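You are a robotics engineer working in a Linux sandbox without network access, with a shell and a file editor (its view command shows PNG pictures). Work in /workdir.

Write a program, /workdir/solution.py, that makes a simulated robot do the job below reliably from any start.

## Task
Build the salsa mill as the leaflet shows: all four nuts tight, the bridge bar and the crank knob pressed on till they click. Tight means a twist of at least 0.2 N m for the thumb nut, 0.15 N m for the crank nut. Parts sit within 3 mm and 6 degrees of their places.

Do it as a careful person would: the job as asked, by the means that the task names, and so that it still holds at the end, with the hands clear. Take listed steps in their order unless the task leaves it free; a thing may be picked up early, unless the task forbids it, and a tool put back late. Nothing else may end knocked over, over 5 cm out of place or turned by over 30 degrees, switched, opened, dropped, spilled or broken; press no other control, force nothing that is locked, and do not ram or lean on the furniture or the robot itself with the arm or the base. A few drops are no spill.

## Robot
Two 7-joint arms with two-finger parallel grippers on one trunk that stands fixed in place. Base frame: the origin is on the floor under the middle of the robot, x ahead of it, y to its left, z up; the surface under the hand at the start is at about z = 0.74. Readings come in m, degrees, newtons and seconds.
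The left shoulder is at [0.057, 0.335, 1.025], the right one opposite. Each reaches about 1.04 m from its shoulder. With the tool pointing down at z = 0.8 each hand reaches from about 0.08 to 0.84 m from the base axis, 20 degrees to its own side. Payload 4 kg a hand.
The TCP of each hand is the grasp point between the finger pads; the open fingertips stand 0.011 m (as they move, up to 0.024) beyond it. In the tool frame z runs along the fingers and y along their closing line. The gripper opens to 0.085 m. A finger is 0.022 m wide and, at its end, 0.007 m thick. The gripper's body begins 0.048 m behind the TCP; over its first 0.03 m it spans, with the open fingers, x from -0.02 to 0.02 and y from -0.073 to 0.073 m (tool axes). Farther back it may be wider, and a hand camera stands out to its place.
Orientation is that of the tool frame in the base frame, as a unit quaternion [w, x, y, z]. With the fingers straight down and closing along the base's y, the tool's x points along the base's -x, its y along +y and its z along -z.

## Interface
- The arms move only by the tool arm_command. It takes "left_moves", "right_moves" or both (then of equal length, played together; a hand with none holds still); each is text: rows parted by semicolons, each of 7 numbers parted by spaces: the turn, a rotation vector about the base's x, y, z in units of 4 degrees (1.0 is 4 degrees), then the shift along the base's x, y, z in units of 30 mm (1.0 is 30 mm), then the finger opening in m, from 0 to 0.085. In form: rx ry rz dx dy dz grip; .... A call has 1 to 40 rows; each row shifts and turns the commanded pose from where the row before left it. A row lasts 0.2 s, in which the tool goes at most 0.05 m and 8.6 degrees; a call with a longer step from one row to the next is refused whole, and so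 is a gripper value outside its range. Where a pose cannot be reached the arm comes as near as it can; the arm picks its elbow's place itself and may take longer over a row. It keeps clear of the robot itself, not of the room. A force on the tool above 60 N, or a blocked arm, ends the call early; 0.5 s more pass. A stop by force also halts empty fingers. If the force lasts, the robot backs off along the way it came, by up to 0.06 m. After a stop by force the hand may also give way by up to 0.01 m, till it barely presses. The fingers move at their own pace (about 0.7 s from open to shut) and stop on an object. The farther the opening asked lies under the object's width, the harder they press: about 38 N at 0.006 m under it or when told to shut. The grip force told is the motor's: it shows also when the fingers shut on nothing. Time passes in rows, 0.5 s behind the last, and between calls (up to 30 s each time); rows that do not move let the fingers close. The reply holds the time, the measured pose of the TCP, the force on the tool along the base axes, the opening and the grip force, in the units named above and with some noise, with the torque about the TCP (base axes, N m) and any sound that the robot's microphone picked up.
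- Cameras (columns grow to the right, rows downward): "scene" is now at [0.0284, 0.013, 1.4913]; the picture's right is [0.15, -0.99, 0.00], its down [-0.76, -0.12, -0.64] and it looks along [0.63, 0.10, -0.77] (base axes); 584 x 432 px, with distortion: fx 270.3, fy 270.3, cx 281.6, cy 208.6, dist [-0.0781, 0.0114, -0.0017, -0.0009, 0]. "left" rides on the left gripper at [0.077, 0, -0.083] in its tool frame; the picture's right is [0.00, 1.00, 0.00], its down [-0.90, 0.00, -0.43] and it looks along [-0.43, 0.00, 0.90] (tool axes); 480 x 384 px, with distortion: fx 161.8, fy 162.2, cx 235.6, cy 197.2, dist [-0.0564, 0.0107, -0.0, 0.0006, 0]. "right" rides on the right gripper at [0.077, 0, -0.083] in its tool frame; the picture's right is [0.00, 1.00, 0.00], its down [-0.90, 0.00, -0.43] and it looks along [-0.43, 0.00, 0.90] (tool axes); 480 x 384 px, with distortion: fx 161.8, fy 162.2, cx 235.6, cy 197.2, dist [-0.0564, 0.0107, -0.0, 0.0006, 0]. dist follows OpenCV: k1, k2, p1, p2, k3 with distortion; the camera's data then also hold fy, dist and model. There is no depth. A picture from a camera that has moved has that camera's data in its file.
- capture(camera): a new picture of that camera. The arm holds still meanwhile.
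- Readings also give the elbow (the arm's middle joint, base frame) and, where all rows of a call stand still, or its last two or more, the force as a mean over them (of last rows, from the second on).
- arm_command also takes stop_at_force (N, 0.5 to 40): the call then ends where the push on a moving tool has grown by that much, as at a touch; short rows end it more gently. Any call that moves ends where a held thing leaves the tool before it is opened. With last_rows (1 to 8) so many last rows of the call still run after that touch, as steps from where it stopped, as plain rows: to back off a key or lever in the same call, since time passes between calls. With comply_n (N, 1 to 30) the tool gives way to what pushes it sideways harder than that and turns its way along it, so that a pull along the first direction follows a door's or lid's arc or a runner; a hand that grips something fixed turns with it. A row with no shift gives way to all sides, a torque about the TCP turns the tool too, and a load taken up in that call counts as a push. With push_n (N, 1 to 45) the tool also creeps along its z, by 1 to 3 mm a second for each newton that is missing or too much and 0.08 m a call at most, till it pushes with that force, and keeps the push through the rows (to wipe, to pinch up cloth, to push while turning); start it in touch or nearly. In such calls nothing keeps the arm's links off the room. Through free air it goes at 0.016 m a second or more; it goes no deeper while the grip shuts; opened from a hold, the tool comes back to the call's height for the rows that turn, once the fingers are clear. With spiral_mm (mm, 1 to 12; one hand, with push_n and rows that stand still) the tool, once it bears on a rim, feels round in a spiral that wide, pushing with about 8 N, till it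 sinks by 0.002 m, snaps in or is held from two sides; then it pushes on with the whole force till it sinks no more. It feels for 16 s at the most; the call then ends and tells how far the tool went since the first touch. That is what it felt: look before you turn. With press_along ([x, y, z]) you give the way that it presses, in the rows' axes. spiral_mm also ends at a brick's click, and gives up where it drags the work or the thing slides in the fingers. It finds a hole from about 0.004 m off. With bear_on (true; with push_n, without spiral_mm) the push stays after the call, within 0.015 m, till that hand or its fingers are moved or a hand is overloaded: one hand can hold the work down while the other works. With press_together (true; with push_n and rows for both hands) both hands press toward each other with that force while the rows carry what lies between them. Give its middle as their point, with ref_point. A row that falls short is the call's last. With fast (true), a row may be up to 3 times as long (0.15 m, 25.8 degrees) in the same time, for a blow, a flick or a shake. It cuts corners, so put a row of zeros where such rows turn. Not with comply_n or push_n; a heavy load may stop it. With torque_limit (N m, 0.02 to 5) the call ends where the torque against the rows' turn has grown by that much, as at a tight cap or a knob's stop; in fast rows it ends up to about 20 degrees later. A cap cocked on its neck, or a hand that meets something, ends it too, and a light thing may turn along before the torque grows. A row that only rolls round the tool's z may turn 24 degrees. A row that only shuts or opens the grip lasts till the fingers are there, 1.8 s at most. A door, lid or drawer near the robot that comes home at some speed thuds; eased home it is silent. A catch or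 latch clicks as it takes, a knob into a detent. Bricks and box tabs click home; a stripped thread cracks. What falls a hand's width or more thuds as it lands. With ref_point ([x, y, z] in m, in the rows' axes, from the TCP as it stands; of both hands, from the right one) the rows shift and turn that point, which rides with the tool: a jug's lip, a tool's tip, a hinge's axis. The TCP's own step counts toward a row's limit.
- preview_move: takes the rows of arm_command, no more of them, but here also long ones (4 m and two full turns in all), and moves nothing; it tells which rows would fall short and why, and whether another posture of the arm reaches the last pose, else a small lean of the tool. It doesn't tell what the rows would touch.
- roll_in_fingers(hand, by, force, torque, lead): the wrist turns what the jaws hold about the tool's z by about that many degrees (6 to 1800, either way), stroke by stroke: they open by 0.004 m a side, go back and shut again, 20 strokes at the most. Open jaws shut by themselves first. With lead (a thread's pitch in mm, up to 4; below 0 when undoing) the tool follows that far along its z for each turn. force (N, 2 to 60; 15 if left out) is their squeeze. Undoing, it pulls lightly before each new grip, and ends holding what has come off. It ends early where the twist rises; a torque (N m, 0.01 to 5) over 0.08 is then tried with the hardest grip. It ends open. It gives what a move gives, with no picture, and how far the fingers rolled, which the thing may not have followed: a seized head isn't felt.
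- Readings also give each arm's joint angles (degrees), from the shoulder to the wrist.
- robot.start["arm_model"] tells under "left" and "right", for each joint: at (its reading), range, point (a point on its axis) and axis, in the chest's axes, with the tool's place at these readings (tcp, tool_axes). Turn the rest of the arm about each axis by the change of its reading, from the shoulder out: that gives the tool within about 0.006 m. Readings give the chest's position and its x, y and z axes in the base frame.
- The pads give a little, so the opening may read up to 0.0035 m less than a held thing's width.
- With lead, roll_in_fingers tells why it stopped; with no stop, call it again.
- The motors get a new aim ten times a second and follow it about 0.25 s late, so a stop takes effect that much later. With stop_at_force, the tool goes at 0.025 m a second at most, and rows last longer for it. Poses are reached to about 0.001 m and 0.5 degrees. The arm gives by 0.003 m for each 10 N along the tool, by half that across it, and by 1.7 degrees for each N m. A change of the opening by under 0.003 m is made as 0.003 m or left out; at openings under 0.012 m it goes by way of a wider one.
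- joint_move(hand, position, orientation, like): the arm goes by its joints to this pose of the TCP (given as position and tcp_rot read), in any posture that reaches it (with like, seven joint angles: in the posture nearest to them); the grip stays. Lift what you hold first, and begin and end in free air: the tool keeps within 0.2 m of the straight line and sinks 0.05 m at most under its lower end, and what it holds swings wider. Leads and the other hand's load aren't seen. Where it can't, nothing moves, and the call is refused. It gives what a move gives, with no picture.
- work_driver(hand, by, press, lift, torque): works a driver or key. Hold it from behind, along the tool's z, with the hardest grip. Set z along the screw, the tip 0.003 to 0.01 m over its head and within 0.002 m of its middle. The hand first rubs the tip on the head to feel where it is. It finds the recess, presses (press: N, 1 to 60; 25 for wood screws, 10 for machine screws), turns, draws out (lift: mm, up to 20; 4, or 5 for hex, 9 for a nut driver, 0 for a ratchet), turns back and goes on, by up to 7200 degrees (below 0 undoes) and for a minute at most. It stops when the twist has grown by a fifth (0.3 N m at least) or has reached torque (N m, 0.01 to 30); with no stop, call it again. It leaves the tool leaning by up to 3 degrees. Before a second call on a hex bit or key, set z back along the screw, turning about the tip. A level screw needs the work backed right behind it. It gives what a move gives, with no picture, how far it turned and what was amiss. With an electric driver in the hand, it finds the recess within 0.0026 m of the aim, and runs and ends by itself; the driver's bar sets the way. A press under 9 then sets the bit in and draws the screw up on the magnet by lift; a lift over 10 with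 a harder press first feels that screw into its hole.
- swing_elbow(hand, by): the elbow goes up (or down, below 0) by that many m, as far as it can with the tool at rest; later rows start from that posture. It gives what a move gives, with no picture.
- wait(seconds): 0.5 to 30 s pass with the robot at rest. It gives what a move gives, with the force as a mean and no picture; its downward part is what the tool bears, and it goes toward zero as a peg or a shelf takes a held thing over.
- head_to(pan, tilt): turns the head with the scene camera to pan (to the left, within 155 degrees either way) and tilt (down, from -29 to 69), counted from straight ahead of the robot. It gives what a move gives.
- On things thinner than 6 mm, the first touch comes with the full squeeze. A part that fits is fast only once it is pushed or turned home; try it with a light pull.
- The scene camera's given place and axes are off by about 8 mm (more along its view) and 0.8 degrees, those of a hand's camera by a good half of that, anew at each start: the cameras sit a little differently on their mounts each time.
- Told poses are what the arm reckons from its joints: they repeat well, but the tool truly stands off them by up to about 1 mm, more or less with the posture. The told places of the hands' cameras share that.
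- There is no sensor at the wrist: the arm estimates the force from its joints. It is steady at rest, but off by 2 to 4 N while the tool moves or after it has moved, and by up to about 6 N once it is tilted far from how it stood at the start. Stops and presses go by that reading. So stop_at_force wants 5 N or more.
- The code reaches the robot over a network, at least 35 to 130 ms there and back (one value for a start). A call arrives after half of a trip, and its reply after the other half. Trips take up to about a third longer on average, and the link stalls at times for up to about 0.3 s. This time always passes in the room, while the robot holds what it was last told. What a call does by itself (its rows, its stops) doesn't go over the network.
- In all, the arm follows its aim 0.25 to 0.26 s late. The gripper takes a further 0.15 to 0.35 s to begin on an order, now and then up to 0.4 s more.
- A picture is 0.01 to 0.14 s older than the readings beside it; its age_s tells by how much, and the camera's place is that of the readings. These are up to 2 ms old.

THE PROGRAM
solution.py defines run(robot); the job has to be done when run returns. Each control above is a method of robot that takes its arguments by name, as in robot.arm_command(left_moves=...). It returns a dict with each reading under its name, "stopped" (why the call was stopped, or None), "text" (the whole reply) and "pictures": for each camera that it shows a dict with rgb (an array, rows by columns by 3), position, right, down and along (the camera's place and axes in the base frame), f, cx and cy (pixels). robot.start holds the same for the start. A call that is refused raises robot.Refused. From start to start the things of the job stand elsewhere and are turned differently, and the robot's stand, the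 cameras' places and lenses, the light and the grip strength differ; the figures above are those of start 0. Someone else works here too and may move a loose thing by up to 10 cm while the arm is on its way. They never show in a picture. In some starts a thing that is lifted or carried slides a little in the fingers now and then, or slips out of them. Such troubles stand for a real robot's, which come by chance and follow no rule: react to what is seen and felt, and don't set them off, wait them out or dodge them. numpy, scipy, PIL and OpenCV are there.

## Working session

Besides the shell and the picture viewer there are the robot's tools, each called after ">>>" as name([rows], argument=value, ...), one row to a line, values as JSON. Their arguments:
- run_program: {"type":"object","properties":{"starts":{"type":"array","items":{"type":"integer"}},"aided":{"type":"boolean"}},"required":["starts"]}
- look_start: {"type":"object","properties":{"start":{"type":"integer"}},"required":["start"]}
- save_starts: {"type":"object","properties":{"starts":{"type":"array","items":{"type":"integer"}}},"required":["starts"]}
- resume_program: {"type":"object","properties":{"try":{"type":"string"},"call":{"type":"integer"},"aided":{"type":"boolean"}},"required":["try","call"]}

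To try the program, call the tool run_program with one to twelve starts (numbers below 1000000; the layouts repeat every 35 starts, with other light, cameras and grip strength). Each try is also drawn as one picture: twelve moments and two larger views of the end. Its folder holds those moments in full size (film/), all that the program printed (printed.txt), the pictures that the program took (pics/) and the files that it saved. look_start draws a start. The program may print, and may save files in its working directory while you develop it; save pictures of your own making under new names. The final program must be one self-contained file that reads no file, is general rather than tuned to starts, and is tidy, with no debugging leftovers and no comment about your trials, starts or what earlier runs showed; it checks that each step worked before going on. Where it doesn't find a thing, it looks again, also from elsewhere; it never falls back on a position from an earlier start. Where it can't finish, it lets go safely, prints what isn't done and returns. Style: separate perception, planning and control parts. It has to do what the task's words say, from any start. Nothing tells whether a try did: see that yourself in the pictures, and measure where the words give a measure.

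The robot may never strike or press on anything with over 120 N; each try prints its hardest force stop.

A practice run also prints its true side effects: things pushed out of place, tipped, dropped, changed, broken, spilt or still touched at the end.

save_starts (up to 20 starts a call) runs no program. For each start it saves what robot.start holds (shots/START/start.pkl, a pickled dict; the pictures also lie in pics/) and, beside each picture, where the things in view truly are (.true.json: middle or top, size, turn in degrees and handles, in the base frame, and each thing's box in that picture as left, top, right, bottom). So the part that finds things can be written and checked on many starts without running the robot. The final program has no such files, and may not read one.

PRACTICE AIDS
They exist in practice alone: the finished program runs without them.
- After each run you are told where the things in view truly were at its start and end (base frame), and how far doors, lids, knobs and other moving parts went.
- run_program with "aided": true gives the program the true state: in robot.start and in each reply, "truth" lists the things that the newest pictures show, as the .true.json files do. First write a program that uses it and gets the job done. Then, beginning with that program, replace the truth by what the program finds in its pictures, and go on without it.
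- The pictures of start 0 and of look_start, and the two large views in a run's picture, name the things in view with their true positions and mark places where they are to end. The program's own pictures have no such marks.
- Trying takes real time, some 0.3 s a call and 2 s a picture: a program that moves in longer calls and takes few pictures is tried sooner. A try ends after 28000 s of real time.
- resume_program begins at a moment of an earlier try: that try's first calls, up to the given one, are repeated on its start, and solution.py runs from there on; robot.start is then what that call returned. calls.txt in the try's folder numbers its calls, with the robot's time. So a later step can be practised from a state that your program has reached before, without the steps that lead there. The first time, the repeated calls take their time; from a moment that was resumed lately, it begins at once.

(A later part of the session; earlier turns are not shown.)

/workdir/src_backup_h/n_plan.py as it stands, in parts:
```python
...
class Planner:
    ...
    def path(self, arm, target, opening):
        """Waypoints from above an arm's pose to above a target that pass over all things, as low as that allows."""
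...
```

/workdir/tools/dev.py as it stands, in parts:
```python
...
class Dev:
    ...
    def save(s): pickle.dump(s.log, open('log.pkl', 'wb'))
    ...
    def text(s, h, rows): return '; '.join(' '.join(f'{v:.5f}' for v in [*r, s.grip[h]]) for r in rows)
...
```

View /workdir/runs/031_start156/film.png

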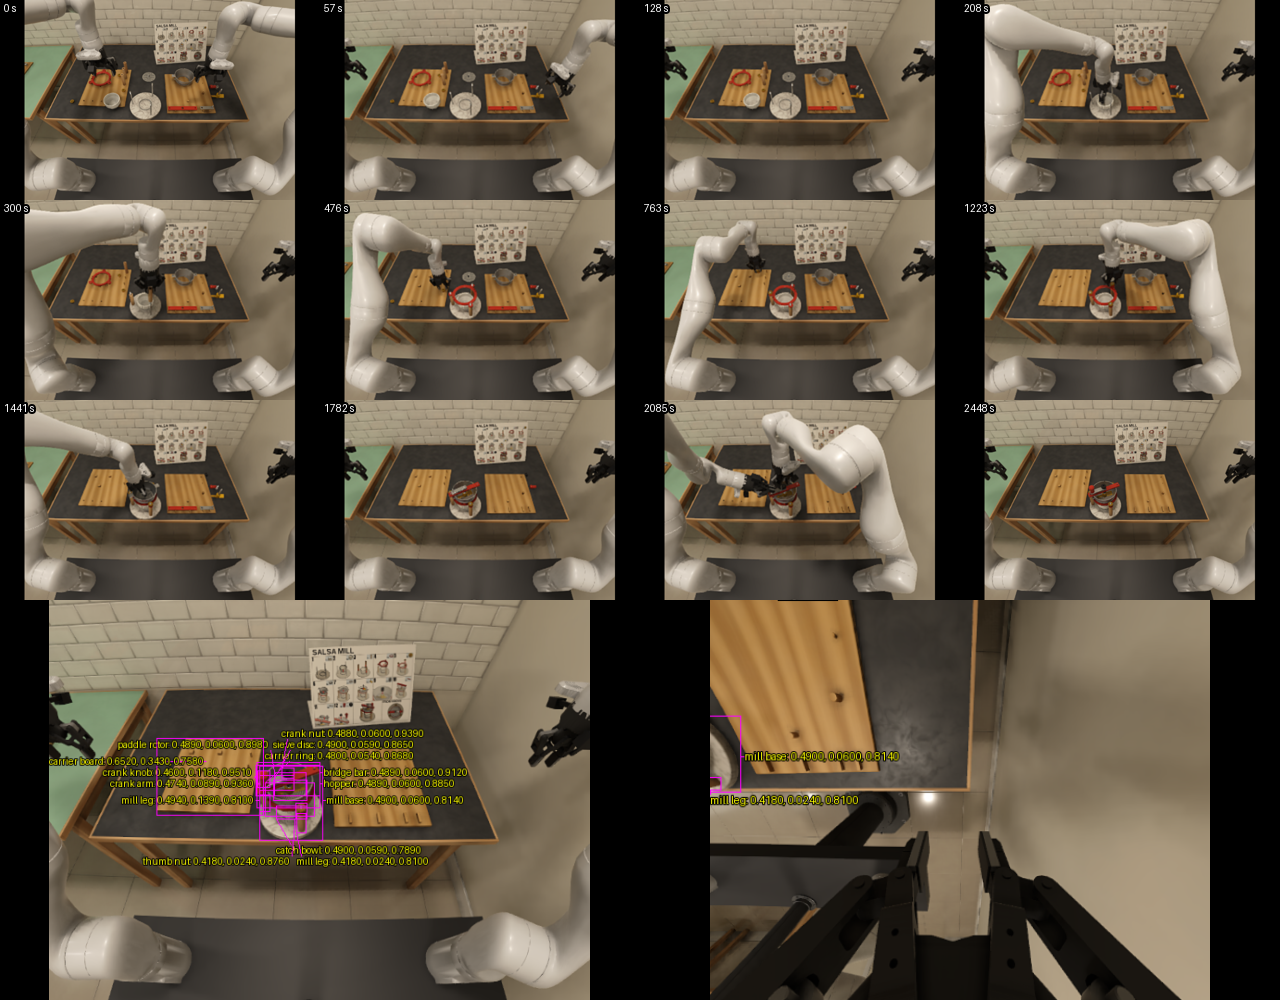

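```bash
cd /workdir; for s in 150 151 152 153 154 155 156 157 158 159; do echo "== $s"; cat runs/031_start$s/printed.txt; ls runs/031_start$s/pics | tail -3; done
```

```text
== 150
While trying to put the leg in its place: the leg slipped out of the fingers.
The salsa mill is built.
953_left.png
956_left.json
956_left.png
== 151
While trying to put the thumb nut in its place: the thumb nut slipped out of the fingers.
While trying to put the bar in its place: the bar slipped out of the fingers.
While trying to put the crank nut in its place: no crank nut is to be seen.
The salsa mill is built.
991_left.png
994_left.json
994_left.png
== 152
The salsa mill is built.
991_left.png
997_right.json
997_right.png
== 153
While trying to put the thumb nut in its place: the thumb nut slipped out of the fingers.
The salsa mill is built.
975_left.png
978_left.json
978_left.png
== 154
While trying to put the thumb nut in its place: the fingers did not close on the thumb nut as planned.
The salsa mill is built.
996_right.png
999_right.json
999_right.png
== 155
The salsa mill is built.
982_right.png
985_right.json
985_right.png
== 156
The salsa mill is built.
944_left.png
947_left.json
947_left.png
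== 157
The salsa mill is built.
991_left.png
994_left.json
994_left.png
== 158
The salsa mill is built.
990_left.png
993_left.json
993_left.png
== 159
The salsa mill is built.
944_left.png
947_left.json
947_left.png
```

```bash
cd /workdir; cat > /tmp/endsheet.py <<'E'
import glob,os,json
from PIL import Image, ImageDraw
S=range(150,160)
tiles=[]
for s in S:
    ps=[p for p in glob.glob(f'runs/031_start{s}/pics/*.png')]
    ps.sort(key=lambda p:int(os.path.basename(p).split('_')[0]))
    hp=[p for p in ps if 'scene' not in p]
    print(s,[os.path.basename(p) for p in ps[-4:]])
    im=Image.open(hp[-1]).convert('RGB')
    d=ImageDraw.Draw(im); d.text((4,4),f'{s} {os.path.basename(hp[-1])}',fill=(255,255,0))
    tiles.append(im)
W,H=480,384
sheet=Image.new('RGB',(W*4,H*3))
for i,t in enumerate(tiles): sheet.paste(t,((i%4)*W,(i//4)*H))
sheet.save('/tmp/endsheet.png')
tiles=[]
for s in S:
    p=sorted(glob.glob(f'runs/031_start{s}/film/11_*.png'))[0]
    im=Image.open(p).convert('RGB'); 
    d=ImageDraw.Draw(im); d.text((4,4),f'{s}',fill=(255,255,0))
    tiles.append(im)
W,H=tiles[0].size
print(W,H)
sheet=Image.new('RGB',(W*4,H*3))
for i,t in enumerate(tiles): sheet.paste(t,((i%4)*W,(i//4)*H))
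sheet.save('/tmp/endsheet2.png')
E
python3 /tmp/endsheet.py
```

```text
150 ['937_left.png', '940_left.png', '953_left.png', '956_left.png']
151 ['1341_left.png', '1344_left.png', '1355_left.png', '1358_left.png']
152 ['1050_left.png', '1053_left.png', '1064_left.png', '1067_left.png']
153 ['1049_left.png', '1052_left.png', '1063_left.png', '1066_left.png']
154 ['1104_right.png', '1107_right.png', '1118_right.png', '1121_right.png']
155 ['1101_right.png', '1104_right.png', '1115_right.png', '1118_right.png']
156 ['929_left.png', '932_left.png', '944_left.png', '947_left.png']
157 ['1129_left.png', '1132_left.png', '1146_left.png', '1149_left.png']
158 ['974_left.png', '977_left.png', '990_left.png', '993_left.png']
159 ['928_left.png', '931_left.png', '944_left.png', '947_left.png']
640 400
```

View /tmp/endsheet.png

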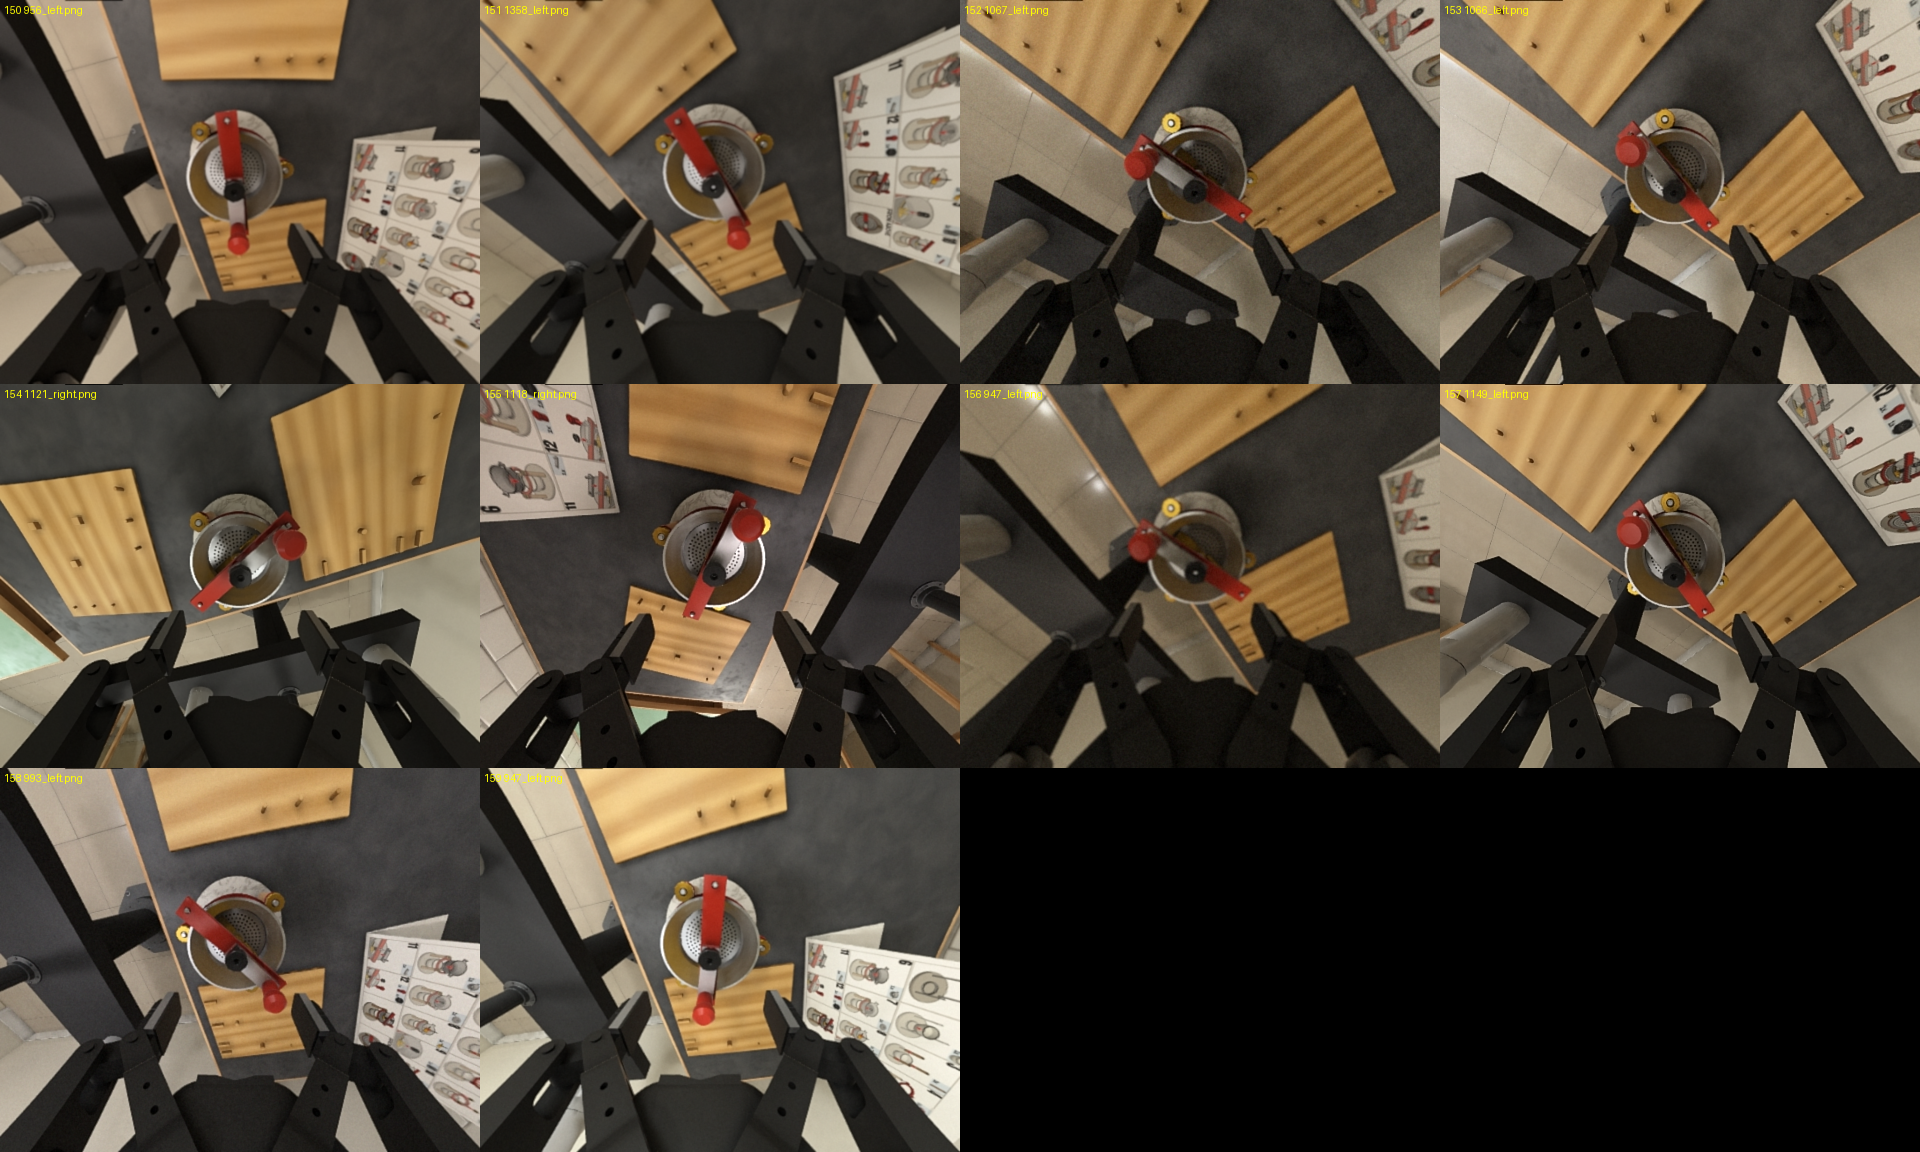

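View /tmp/endsheet2.png

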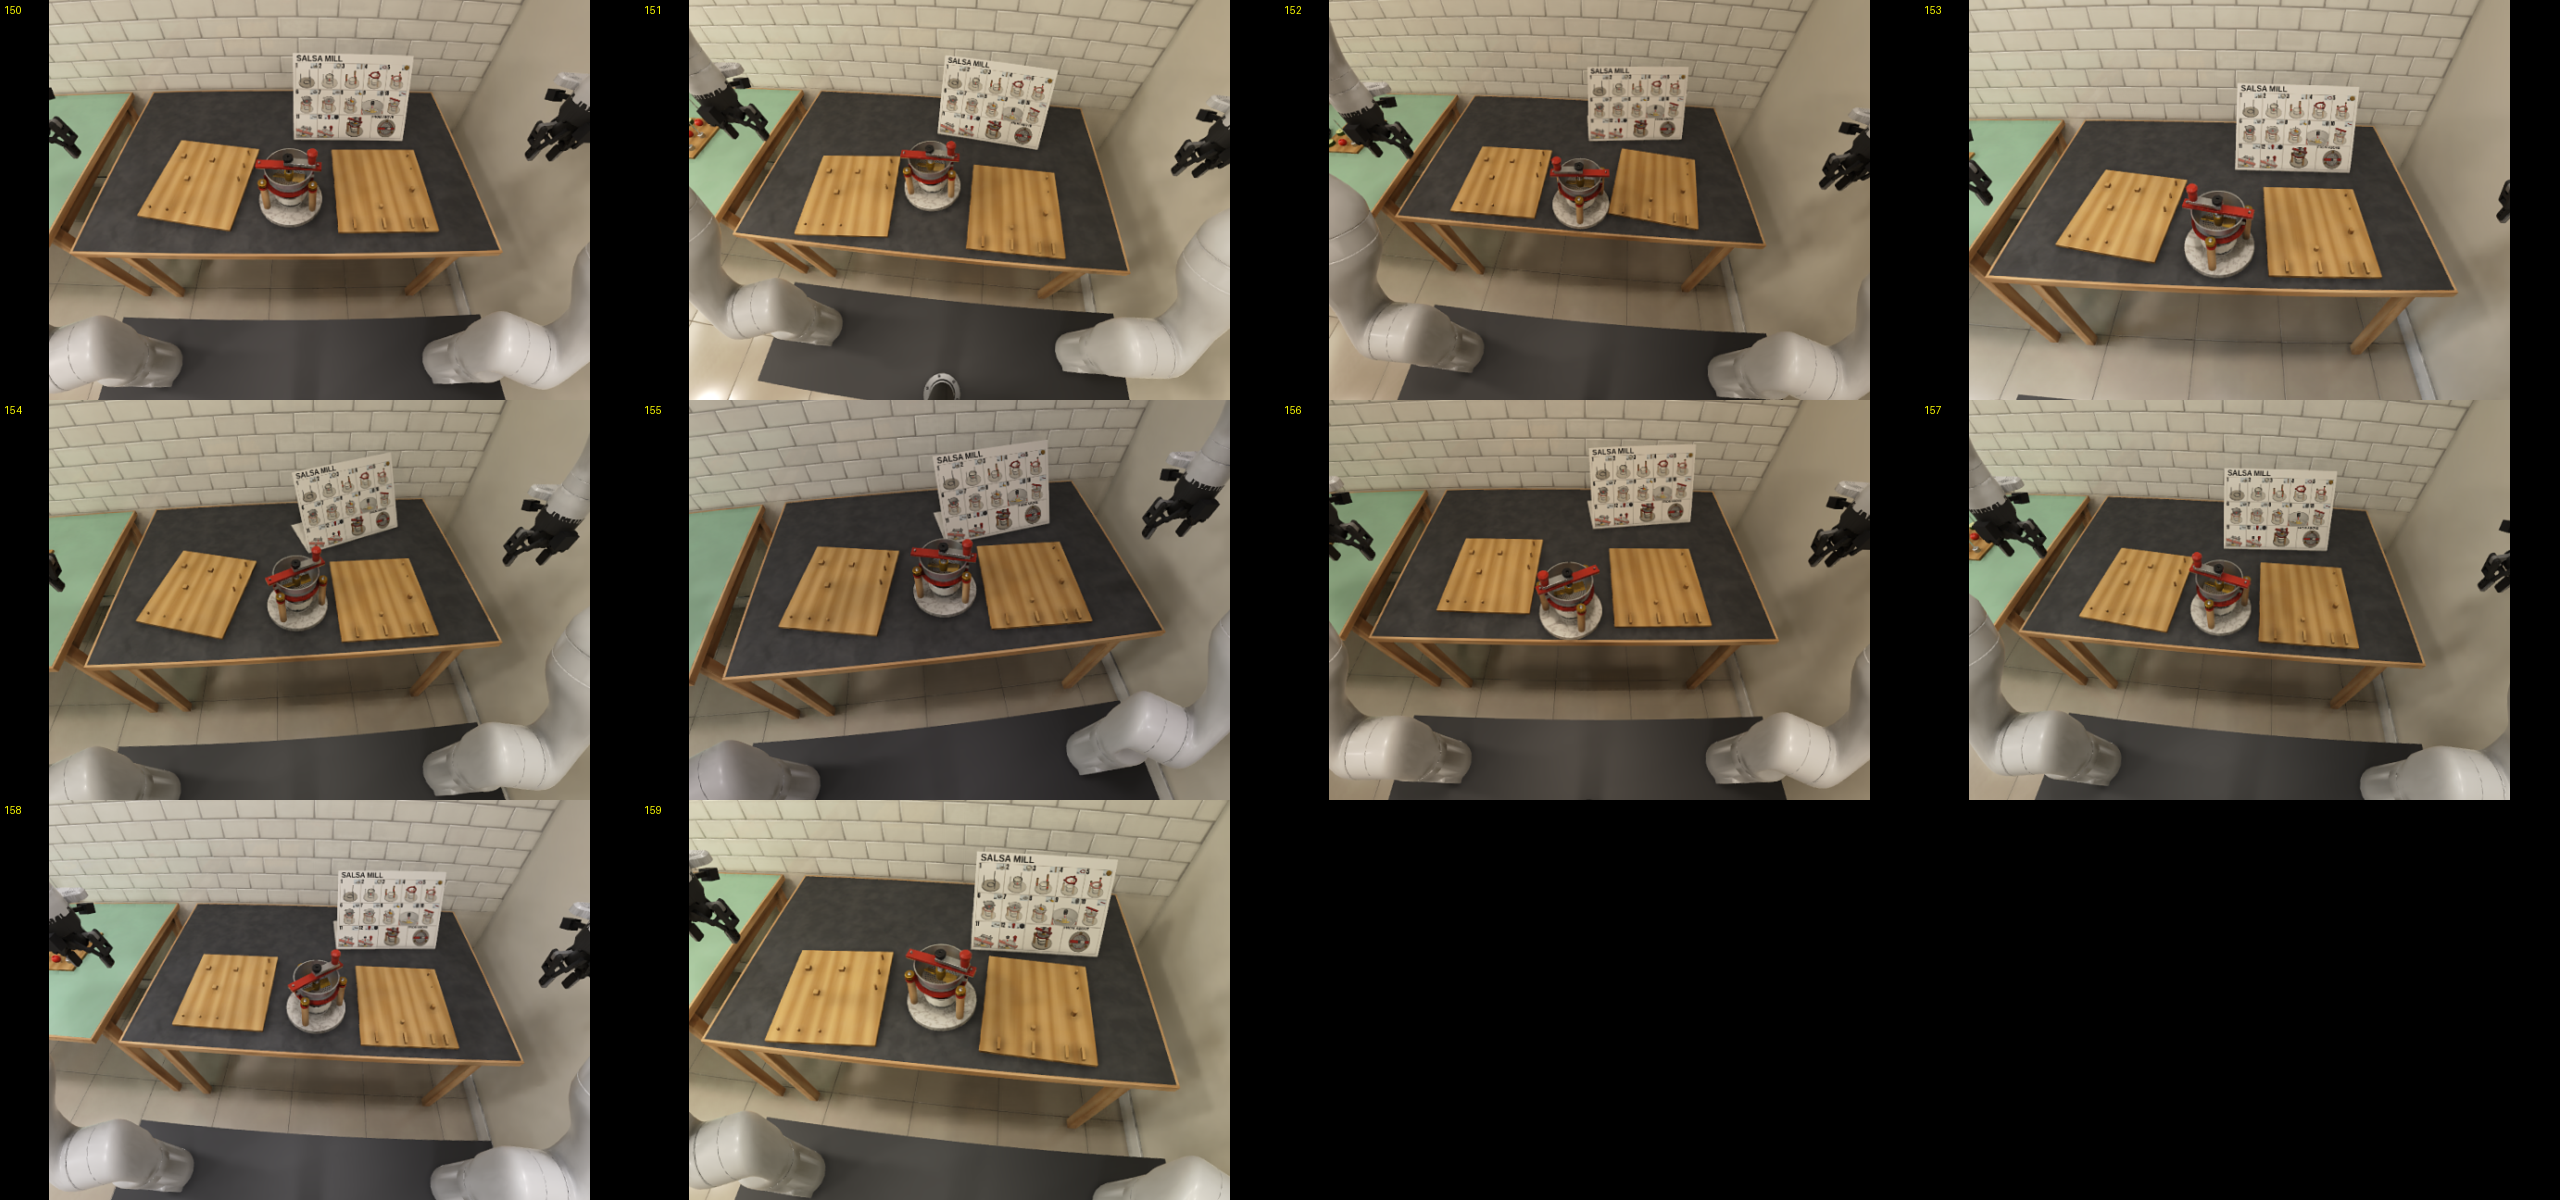

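```bash
cd /workdir; for s in 150 151 152 153 154 155 156 157 158 159; do echo "== $s: roll calls: $(grep -c roll_in runs/031_start$s/calls.txt), lines $(wc -l < runs/031_start$s/calls.txt)"; tail -45 runs/031_start$s/calls.txt | awk '{printf "%s | ", $0} END{print ""}' | cut -c1-1700; done
```

```text
== 150: roll calls: 23, lines 893
849 2370.5 s arm_command | 850 2371.7 s arm_command | 851 2374.1 s arm_command | 852 2376.2 s arm_command | 853 2380.8 s arm_command | 854 2382.5 s arm_command | 855 2384.8 s arm_command | 856 2385.9 s wait | 857 2386.0 s capture | 858 2390.8 s arm_command | 859 2391.9 s wait | 860 2391.9 s capture | 861 2399.4 s arm_command | 862 2399.4 s preview_move | 863 2405.1 s arm_command | 864 2406.8 s arm_command | 865 2408.2 s arm_command | 866 2409.4 s arm_command | 867 2410.8 s arm_command | 868 2412.1 s arm_command | 869 2414.7 s arm_command | 870 2419.7 s arm_command | 871 2424.6 s arm_command | 872 2425.7 s wait | 873 2425.7 s capture | 874 2430.9 s arm_command | 875 2432.0 s wait | 876 2432.1 s capture | 877 2438.9 s arm_command | 878 2438.9 s preview_move | 879 2444.4 s arm_command | 880 2445.9 s arm_command | 881 2447.3 s arm_command | 882 2448.5 s arm_command | 883 2449.9 s arm_command | 884 2451.1 s arm_command | 885 2453.4 s arm_command | 886 2458.5 s arm_command | 887 2463.3 s arm_command | 888 2464.4 s wait | 889 2464.4 s capture | 890 2469.9 s arm_command | 891 2470.9 s wait | 892 2471.0 s capture | 893 2478.0 s arm_command | 
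== 151: roll calls: 24, lines 1290
1246 3219.0 s arm_command | 1247 3219.1 s preview_move | 1248 3224.9 s arm_command | 1249 3226.6 s arm_command | 1250 3228.0 s arm_command | 1251 3229.1 s arm_command | 1252 3230.5 s arm_command | 1253 3231.8 s arm_command | 1254 3234.2 s arm_command | 1255 3239.6 s arm_command | 1256 3244.0 s arm_command | 1257 3245.1 s wait | 1258 3245.1 s capture | 1259 3250.3 s arm_command | 1260 3251.3 s wait | 1261 3251.4 s capture | 1262 3253.3 s preview_move | 1263 3259.9 s arm_command | 1264 3261.7 s arm_command | 1265 3263.0 s arm_command | 1266 3264.2 s arm_command | 1267 3265.5 s arm_command | 1268 3266.7 s arm_command | 1269 3269.0 s arm_command | 1270 3270.8 s arm_command | 1271 3271.9 s wait | 1272 3271.9 s capture | 1273 3277.3 s arm_command | 1274 3278.4 s wait | 1275 3278.4 s capture | 1276 3280.4 s preview_move | 1277 3286.4 s arm_command | 1278 3288.0 s arm_command | 1279 3289.3 s arm_command | 1280 3290.5 s arm_command | 1281 3291.8 s arm_command | 1282 3293.0 s arm_command | 1283 3295.5 s arm_command | 1284 3297.3 s arm_command | 1285 3298.4 s wait | 1286 3298.4 s capture | 1287 3303.8 s arm_command | 1288 3304.9 s wait | 1289 3304.9 s capture | 1290 3311.2 s arm_command | 
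== 152: roll calls: 23, lines 1001
957 2710.9 s arm_command | 958 2711.8 s arm_command | 959 2713.2 s arm_command | 960 2714.4 s arm_command | 961 2715.2 s arm_command | 962 2717.8 s arm_command | 963 2719.0 s arm_command | 964 2721.4 s arm_command | 965 2727.0 s arm_command | 966 2729.4 s arm_command | 967 2733.8 s arm_command | 968 2734.9 s wait | 969 2735.0 s capture | 970 2740.3 s arm_command | 971 2741.3 s wait | 972 2741.4 s capture | 973 2743.4 s preview_move | 974 2746.0 s arm_command | 975 2747.6 s arm_command | 976 2749.0 s arm_command | 977 2750.2 s arm_command | 978 2752.0 s arm_command | 979 2753.4 s arm_command | 980 2755.8 s arm_command | 981 2757.7 s arm_command | 982 2758.8 s wait | 983 2758.8 s capture | 984 2764.3 s arm_command | 985 2765.4 s wait | 986 2765.5 s capture | 987 2767.3 s preview_move | 988 2772.6 s arm_command | 989 2774.3 s arm_command | 990 2775.7 s arm_command | 991 2776.9 s arm_command | 992 2778.3 s arm_command | 993 2779.5 s arm_command | 994 2781.9 s arm_command | 995 2783.7 s arm_command | 996 2784.8 s wait | 997 2784.8 s capture | 998 2790.1 s arm_command | 999 2791.2 s wait | 1000 2791.2 s capture | 1001 2797.8 s arm_command | 
== 153: roll calls: 23, lines 1002
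958 2671.8 s arm_command | 959 2677.1 s arm_command | 960 2679.2 s arm_command | 961 2680.4 s arm_command | 962 2681.6 s arm_command | 963 2682.8 s arm_command | 964 2683.7 s arm_command | 965 2685.1 s arm_command | 966 2686.3 s arm_command | 967 2687.6 s arm_command | 968 2693.0 s arm_command | 969 2695.0 s arm_command | 970 2696.1 s arm_command | 971 2697.3 s arm_command | 972 2699.8 s arm_command | 973 2700.8 s arm_command | 974 2702.2 s arm_command | 975 2703.3 s arm_command | 976 2704.1 s arm_command | 977 2706.7 s arm_command | 978 2707.8 s arm_command | 979 2710.2 s arm_command | 980 2715.6 s arm_command | 981 2718.1 s arm_command | 982 2722.1 s arm_command | 983 2723.1 s wait | 984 2723.2 s capture | 985 2728.6 s arm_command | 986 2729.7 s wait | 987 2729.7 s capture | 988 2731.7 s preview_move | 989 2733.8 s arm_command | 990 2735.4 s arm_command | 991 2736.8 s arm_command | 992 2738.0 s arm_command | 993 2739.3 s arm_command | 994 2740.5 s arm_command | 995 2743.1 s arm_command | 996 2744.9 s arm_command | 997 2745.9 s wait | 998 2746.0 s capture | 999 2751.2 s arm_command | 1000 2752.3 s wait | 1001 2752.4 s capture | 1002 2759.2 s arm_command | 
== 154: roll calls: 24, lines 1053
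1009 2859.9 s arm_command | 1010 2862.5 s arm_command | 1011 2863.8 s arm_command | 1012 2866.2 s arm_command | 1013 2871.5 s arm_command | 1014 2874.0 s arm_command | 1015 2877.7 s arm_command | 1016 2878.8 s wait | 1017 2879.0 s capture | 1018 2884.4 s arm_command | 1019 2885.6 s wait | 1020 2885.7 s capture | 1021 2892.6 s arm_command | 1022 2892.8 s preview_move | 1023 2897.8 s arm_command | 1024 2899.3 s arm_command | 1025 2900.9 s arm_command | 1026 2902.4 s arm_command | 1027 2903.6 s arm_command | 1028 2905.2 s arm_command | 1029 2906.3 s arm_command | 1030 2907.5 s arm_command | 1031 2910.2 s arm_command | 1032 2915.2 s arm_command | 1033 2920.4 s arm_command | 1034 2921.5 s wait | 1035 2921.6 s capture | 1036 2926.9 s arm_command | 1037 2928.0 s wait | 1038 2928.2 s capture | 1039 2930.0 s preview_move | 1040 2936.7 s arm_command | 1041 2938.3 s arm_command | 1042 2939.8 s arm_command | 1043 2941.0 s arm_command | 1044 2942.5 s arm_command | 1045 2943.7 s arm_command | 1046 2946.4 s arm_command | 1047 2948.2 s arm_command | 1048 2949.4 s wait | 1049 2949.5 s capture | 1050 2954.8 s arm_command | 1051 2955.9 s wait | 1052 2956.1 s capture | 1053 2963.2 s arm_command | 
== 155: roll calls: 24, lines 1051
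1007 2756.6 s wait | 1008 2756.7 s capture | 1009 2758.7 s preview_move | 1010 2764.5 s arm_command | 1011 2766.1 s arm_command | 1012 2767.5 s arm_command | 1013 2768.7 s arm_command | 1014 2770.1 s arm_command | 1015 2771.3 s arm_command | 1016 2773.6 s arm_command | 1017 2775.6 s arm_command | 1018 2776.6 s wait | 1019 2776.7 s capture | 1020 2782.2 s arm_command | 1021 2783.3 s wait | 1022 2783.4 s capture | 1023 2785.2 s preview_move | 1024 2791.2 s arm_command | 1025 2792.8 s arm_command | 1026 2794.2 s arm_command | 1027 2796.2 s arm_command | 1028 2798.3 s arm_command | 1029 2799.5 s arm_command | 1030 2802.1 s arm_command | 1031 2804.0 s arm_command | 1032 2805.0 s wait | 1033 2805.1 s capture | 1034 2810.3 s arm_command | 1035 2811.4 s wait | 1036 2811.5 s capture | 1037 2813.5 s preview_move | 1038 2819.8 s arm_command | 1039 2821.6 s arm_command | 1040 2822.9 s arm_command | 1041 2824.1 s arm_command | 1042 2825.5 s arm_command | 1043 2826.7 s arm_command | 1044 2829.1 s arm_command | 1045 2830.9 s arm_command | 1046 2832.0 s wait | 1047 2832.1 s capture | 1048 2837.5 s arm_command | 1049 2838.6 s wait | 1050 2838.7 s capture | 1051 2845.5 s arm_command | 
== 156: roll calls: 23, lines 886
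842 2364.9 s arm_command | 843 2366.2 s arm_command | 844 2368.0 s arm_command | 845 2369.3 s arm_command | 846 2370.5 s arm_command | 847 2371.8 s arm_command | 848 2372.8 s arm_command | 849 2373.9 s arm_command | 850 2376.3 s arm_command | 851 2377.9 s arm_command | 852 2380.4 s arm_command | 853 2381.5 s wait | 854 2381.5 s capture | 855 2386.7 s arm_command | 856 2387.8 s wait | 857 2387.8 s capture | 858 2389.8 s preview_move | 859 2395.6 s arm_command | 860 2397.1 s arm_command | 861 2398.5 s arm_command | 862 2399.7 s arm_command | 863 2401.5 s arm_command | 864 2402.8 s arm_command | 865 2405.4 s arm_command | 866 2407.2 s arm_command | 867 2408.2 s wait | 868 2408.3 s capture | 869 2413.7 s arm_command | 870 2414.8 s wait | 871 2414.8 s capture | 872 2417.1 s preview_move | 873 2422.5 s arm_command | 874 2424.2 s arm_command | 875 2425.6 s arm_command | 876 2426.8 s arm_command | 877 2428.2 s arm_command | 878 2429.3 s arm_command | 879 2431.7 s arm_command | 880 2433.5 s arm_command | 881 2434.7 s wait | 882 2434.8 s capture | 883 2440.2 s arm_command | 884 2441.2 s wait | 885 2441.3 s capture | 886 2448.0 s arm_command | 
== 157: roll calls: 24, lines 1083
1039 2997.9 s arm_command | 1040 2999.1 s arm_command | 1041 3000.7 s arm_command | 1042 3001.7 s arm_command | 1043 3003.0 s arm_command | 1044 3004.2 s arm_command | 1045 3005.6 s arm_command | 1046 3011.0 s arm_command | 1047 3013.0 s arm_command | 1048 3014.2 s arm_command | 1049 3015.3 s arm_command | 1050 3017.9 s arm_command | 1051 3018.9 s arm_command | 1052 3020.3 s arm_command | 1053 3021.5 s arm_command | 1054 3022.3 s arm_command | 1055 3024.9 s arm_command | 1056 3026.0 s arm_command | 1057 3028.4 s arm_command | 1058 3034.3 s arm_command | 1059 3036.5 s arm_command | 1060 3040.1 s arm_command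 | 1061 3041.2 s wait | 1062 3041.3 s capture | 1063 3046.8 s arm_command | 1064 3047.8 s wait | 1065 3047.9 s capture | 1066 3049.9 s preview_move | 1067 3052.5 s arm_command | 1068 3054.1 s arm_command | 1069 3055.8 s arm_command | 1070 3057.2 s arm_command | 1071 3058.4 s arm_command | 1072 3059.8 s arm_command | 1073 3060.8 s arm_command | 1074 3062.0 s arm_command | 1075 3064.6 s arm_command | 1076 3066.2 s arm_command | 1077 3069.2 s arm_command | 1078 3070.3 s wait | 1079 3070.4 s capture | 1080 3075.8 s arm_command | 1081 3076.9 s wait | 1082 3077.0 s capture | 1083 3083.3 s arm_command | 
== 158: roll calls: 23, lines 929
885 2469.6 s arm_command | 886 2470.8 s arm_command | 887 2472.3 s arm_command | 888 2473.3 s arm_command | 889 2474.7 s arm_command | 890 2475.8 s arm_command | 891 2477.0 s arm_command | 892 2482.3 s arm_command | 893 2484.3 s arm_command | 894 2485.5 s arm_command | 895 2486.6 s arm_command | 896 2489.2 s arm_command | 897 2490.2 s arm_command | 898 2491.5 s arm_command | 899 2492.7 s arm_command | 900 2493.4 s arm_command | 901 2495.8 s arm_command | 902 2497.1 s arm_command | 903 2499.6 s arm_command | 904 2501.0 s arm_command | 905 2505.8 s arm_command | 906 2507.4 s arm_command | 907 2509.0 s arm_command | 908 2510.0 s wait | 909 2510.1 s capture | 910 2514.9 s arm_command | 911 2516.0 s wait | 912 2516.0 s capture | 913 2518.4 s preview_move | 914 2522.8 s arm_command | 915 2524.5 s arm_command | 916 2525.9 s arm_command | 917 2527.1 s arm_command | 918 2528.2 s arm_command | 919 2529.2 s arm_command | 920 2530.3 s arm_command | 921 2532.7 s arm_command | 922 2534.3 s arm_command | 923 2536.6 s arm_command | 924 2537.7 s wait | 925 2537.8 s capture | 926 2542.9 s arm_command | 927 2544.0 s wait | 928 2544.1 s capture | 929 2551.3 s arm_command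 | 
== 159: roll calls: 23, lines 882
838 2413.9 s arm_command | 839 2415.1 s arm_command | 840 2416.1 s arm_command | 841 2417.5 s arm_command | 842 2418.7 s arm_command | 843 2420.1 s arm_command | 844 2425.5 s arm_command | 845 2427.9 s arm_command | 846 2429.1 s arm_command | 847 2430.3 s arm_command | 848 2432.5 s arm_command | 849 2433.5 s arm_command | 850 2434.9 s arm_command | 851 2436.3 s arm_command | 852 2437.1 s arm_command | 853 2439.7 s arm_command | 854 2441.1 s arm_command | 855 2443.5 s arm_command | 856 2445.6 s arm_command | 857 2450.6 s arm_command | 858 2462.2 s joint_move | 859 2463.9 s arm_command | 860 2466.3 s arm_command | 861 2467.4 s wait | 862 2467.5 s capture | 863 2472.4 s arm_command | 864 2473.5 s wait | 865 2473.6 s capture | 866 2481.1 s arm_command | 867 2481.2 s preview_move | 868 2487.0 s arm_command | 869 2488.8 s arm_command | 870 2490.2 s arm_command | 871 2491.4 s arm_command | 872 2493.3 s arm_command | 873 2494.7 s arm_command | 874 2497.1 s arm_command | 875 2502.4 s arm_command | 876 2507.0 s arm_command | 877 2508.1 s wait | 878 2508.2 s capture | 879 2513.7 s arm_command | 880 2514.8 s wait | 881 2514.9 s capture | 882 2521.3 s arm_command | 
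```

```bash
cd /workdir; python3 -m py_compile solution.py && echo compiles; grep -nE "open\(|imwrite|\.save\(|pickle|truth|json|os\.|TRACE|debug|TODO|start [0-9]|run [0-9]" solution.py | head; grep -nE "^(import|from) " solution.py; grep -nE "^# [-=]|^# [A-Z]+" solution.py | head -40; grep -n "def screw_down" -A60 solution.py | head -120
```

```text
compiles
7:import collections
8:import contextlib
9:import functools
10:import heapq
11:import itertools
13:import cv2
14:import numpy as np
15:from scipy import ndimage
16:from scipy.optimize import least_squares
17:from scipy.spatial import cKDTree
18:from scipy.spatial.transform import Rotation
20:# ======================================================================================
21:# Geometry
22:# ======================================================================================
135:# ======================================================================================
136:# Shapes
137:# ======================================================================================
327:# ======================================================================================
328:# The things of the job
329:# ======================================================================================
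335:# Tones (brightness, redness, yellowness; see View.tones) with their spreads.
406:# How high on its host a nut sits when it is down, its thread's pitch, the torque that it is screwed down with, and
408:# The snug and firm twists lie well above what the job asks, since the wrist's torque is only an estimate.
450:# ======================================================================================
451:# Perception: pictures
452:# ======================================================================================
678:# ======================================================================================
679:# Perception: finding things
680:# ======================================================================================
1095:# ======================================================================================
1096:# Perception: the scene
1097:# ======================================================================================
1350:# ======================================================================================
1351:# Planning: reach and paths
1352:# ======================================================================================
1517:# ======================================================================================
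1518:# Planning: grasps
1519:# ======================================================================================
1603:# ======================================================================================
1604:# Planning: what to do with which hand
1605:# ======================================================================================
1962:# ======================================================================================
1963:# Control: one arm
1964:# ======================================================================================
2116:# ======================================================================================
2117:# Control: skills
2118:# ======================================================================================
2120:# Poses for a view of one half of the table: x, y, z, yaw, lean ahead, lean outward.
2457:# ======================================================================================
2458:# The job
2459:# ======================================================================================
2441:    def screw_down(self, arm, tool, thread, firmly):
2442-        """Rolls the nut at this pose of the hand till it has stopped twice in a row; tells whether it did."""
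2443-        stops = 0
2444-        for _ in range(9):
2445-            rolled, reason = arm.twist(720, thread.pitch, thread.snug)
2446-            if "nothing" in reason:
2447-                break
2448-            stops = stops + 1 if reason or rolled < 700 else 0
2449-            if stops == 2:
2450-                if firmly:
2451-                    arm.twist(180, thread.pitch, thread.firm)
2452-                return True
2453-            arm.feel(tool)
2454-        return False
2455-
2456-
2457-# ======================================================================================
2458-# The job
2459-# ======================================================================================
2460-
2461-class GiveUp(Exception):
2462-    """A step cannot be finished."""
2463-
2464-
2465-class Job:
2466-    """The steps of the leaflet. Each is checked, and tried again from a fresh look if it did not work."""
2467-
2468-    def __init__(self, robot):
2469-        self.link, self.scene = Link(robot), Scene()
2470-        self.hands = Skills(self.link, self.scene)
2471-        self.planner = self.hands.planner
2472-        self.last_seen = {}
2473-
2474-    def persist(self, what, attempt, tries=10):
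2475-        """Repeats an attempt till it returns something."""
2476-        for _ in range(tries):
2477-            try:
2478-                self.hands.empty_hands()
2479-                result = attempt()
2480-                if result:
2481-                    return result
2482-            except Setback as setback:
2483-                print(f"While trying to {what}: {setback}.")
2484-                if isinstance(setback, Dropped):
2485-                    self.lose(setback.thing)
2486-        raise GiveUp(what)
2487-
2488-    # ---- knowing where things are ----
2489-
2490-    def take_stock(self):
2491-        """Surveys the table; the things found at first serve to calibrate the cameras for a second search."""
2492-        left, right = map(self.hands.survey, self.hands.arms)
2493-        for arm, views in zip(self.hands.arms, (left, right)):
2494-            arm.camera.mount, arm.camera.grey = calibrate_mount(views), table_grey(views)
2495-        self.scene.take_stock(left + right)
2496-        for views in (left, right):
2497-            sharpen_mount(views, self.scene.things)
2498-        self.scene.take_stock(left + right)
2499-        return self.scene.of(BASE)
2500-
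2501-    def lose(self, thing, mistaken=False):
```

```bash
cd /workdir; grep -n "def tighten\|def nip\|def retighten\|def seat_crank\|def wrench\|def .*crank" solution.py; python3 - <<'E'
for s in range(150,160):
    L=[l.split() for l in open(f'runs/031_start{s}/calls.txt') if l.strip() and l.split()[0].isdigit()]
    t=[float(l[1]) for l in L]; n=[l[3] for l in L]
    d=[0]+[b-a for a,b in zip(t,t[1:])]
    last=max(i for i,x in enumerate(n) if x.startswith('roll'))
    out=[(int(L[i][0]),round(d[i],1),round(d[i+1],1)) for i in range(last,len(L)-8)
         if n[i]=='arm_command' and 5.0<=d[i]<=5.9 and all(x=='arm_command' for x in n[i-4:i+8])]
    print(s,'last roll',L[last][0],'of',len(L),out)
E
```

```text
1307:    def find_crank(self, crank, views):
1335:    def skew(self, crank, views):
1910:    def crank_holds(self, crank):
2361:    def swing_crank(self, crank, yaw):
2373:    def draw(self, bar, crank, shift):
2384:    def at_nut(self, nut, level, crank):
2409:    def gauge_crank(self, crank):
2414:    def nip_bearing(self, arm, holder, swing):
2574:    def screw_on(self, nut, thread, crank=None):
2587:    def nip_up(self, nut, crank, skew=0):
2599:    def point_crank(self, crank, within):
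2608:    def true_crank(self, crank, nut):
2633:    def straighten(self, ring, bar, crank):
150 last roll 734 of 893 [(831, 5.4, 2.1), (840, 5.4, 2.2)]
151 last roll 993 of 1290 [(1028, 5.4, 0.9), (1030, 5.4, 1.6), (1038, 5.3, 4.8), (1047, 5.3, 4.0), (1056, 5.4, 2.3), (1065, 5.3, 2.4), (1181, 5.3, 3.0), (1190, 5.4, 3.0), (1199, 5.4, 2.0), (1208, 5.4, 2.1)]
152 last roll 847 of 1001 [(944, 5.3, 2.0), (953, 5.3, 2.1)]
153 last roll 862 of 1002 [(959, 5.3, 2.1), (968, 5.4, 2.0)]
154 last roll 799 of 1053 [(835, 5.5, 1.0), (837, 5.5, 1.7), (845, 5.5, 6.3), (854, 5.4, 3.0), (863, 5.4, 7.5), (872, 5.4, 2.1), (881, 5.5, 2.2), (992, 5.4, 2.5), (1001, 5.5, 2.5)]
155 last roll 770 of 1051 [(806, 5.3, 1.0), (808, 5.4, 1.6), (816, 5.4, 5.7), (817, 5.7, 1.2), (825, 5.3, 7.8), (834, 5.4, 2.2), (843, 5.4, 2.2), (963, 5.3, 2.5), (972, 5.4, 2.6)]
156 last roll 718 of 886 [(812, 5.4, 2.1), (821, 5.3, 2.1)]
157 last roll 838 of 1083 [(874, 5.4, 0.9), (876, 5.6, 1.8), (884, 5.4, 6.7), (893, 5.4, 5.7), (894, 5.7, 1.6), (902, 5.4, 2.3), (911, 5.4, 2.3), (1028, 5.4, 2.8), (1037, 5.4, 3.1), (1046, 5.4, 2.0)]
158 last roll 764 of 929 [(883, 5.4, 2.9), (892, 5.3, 2.0)]
159 last roll 725 of 882 [(826, 5.4, 8.4), (835, 5.3, 2.2), (844, 5.4, 2.4)]
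```

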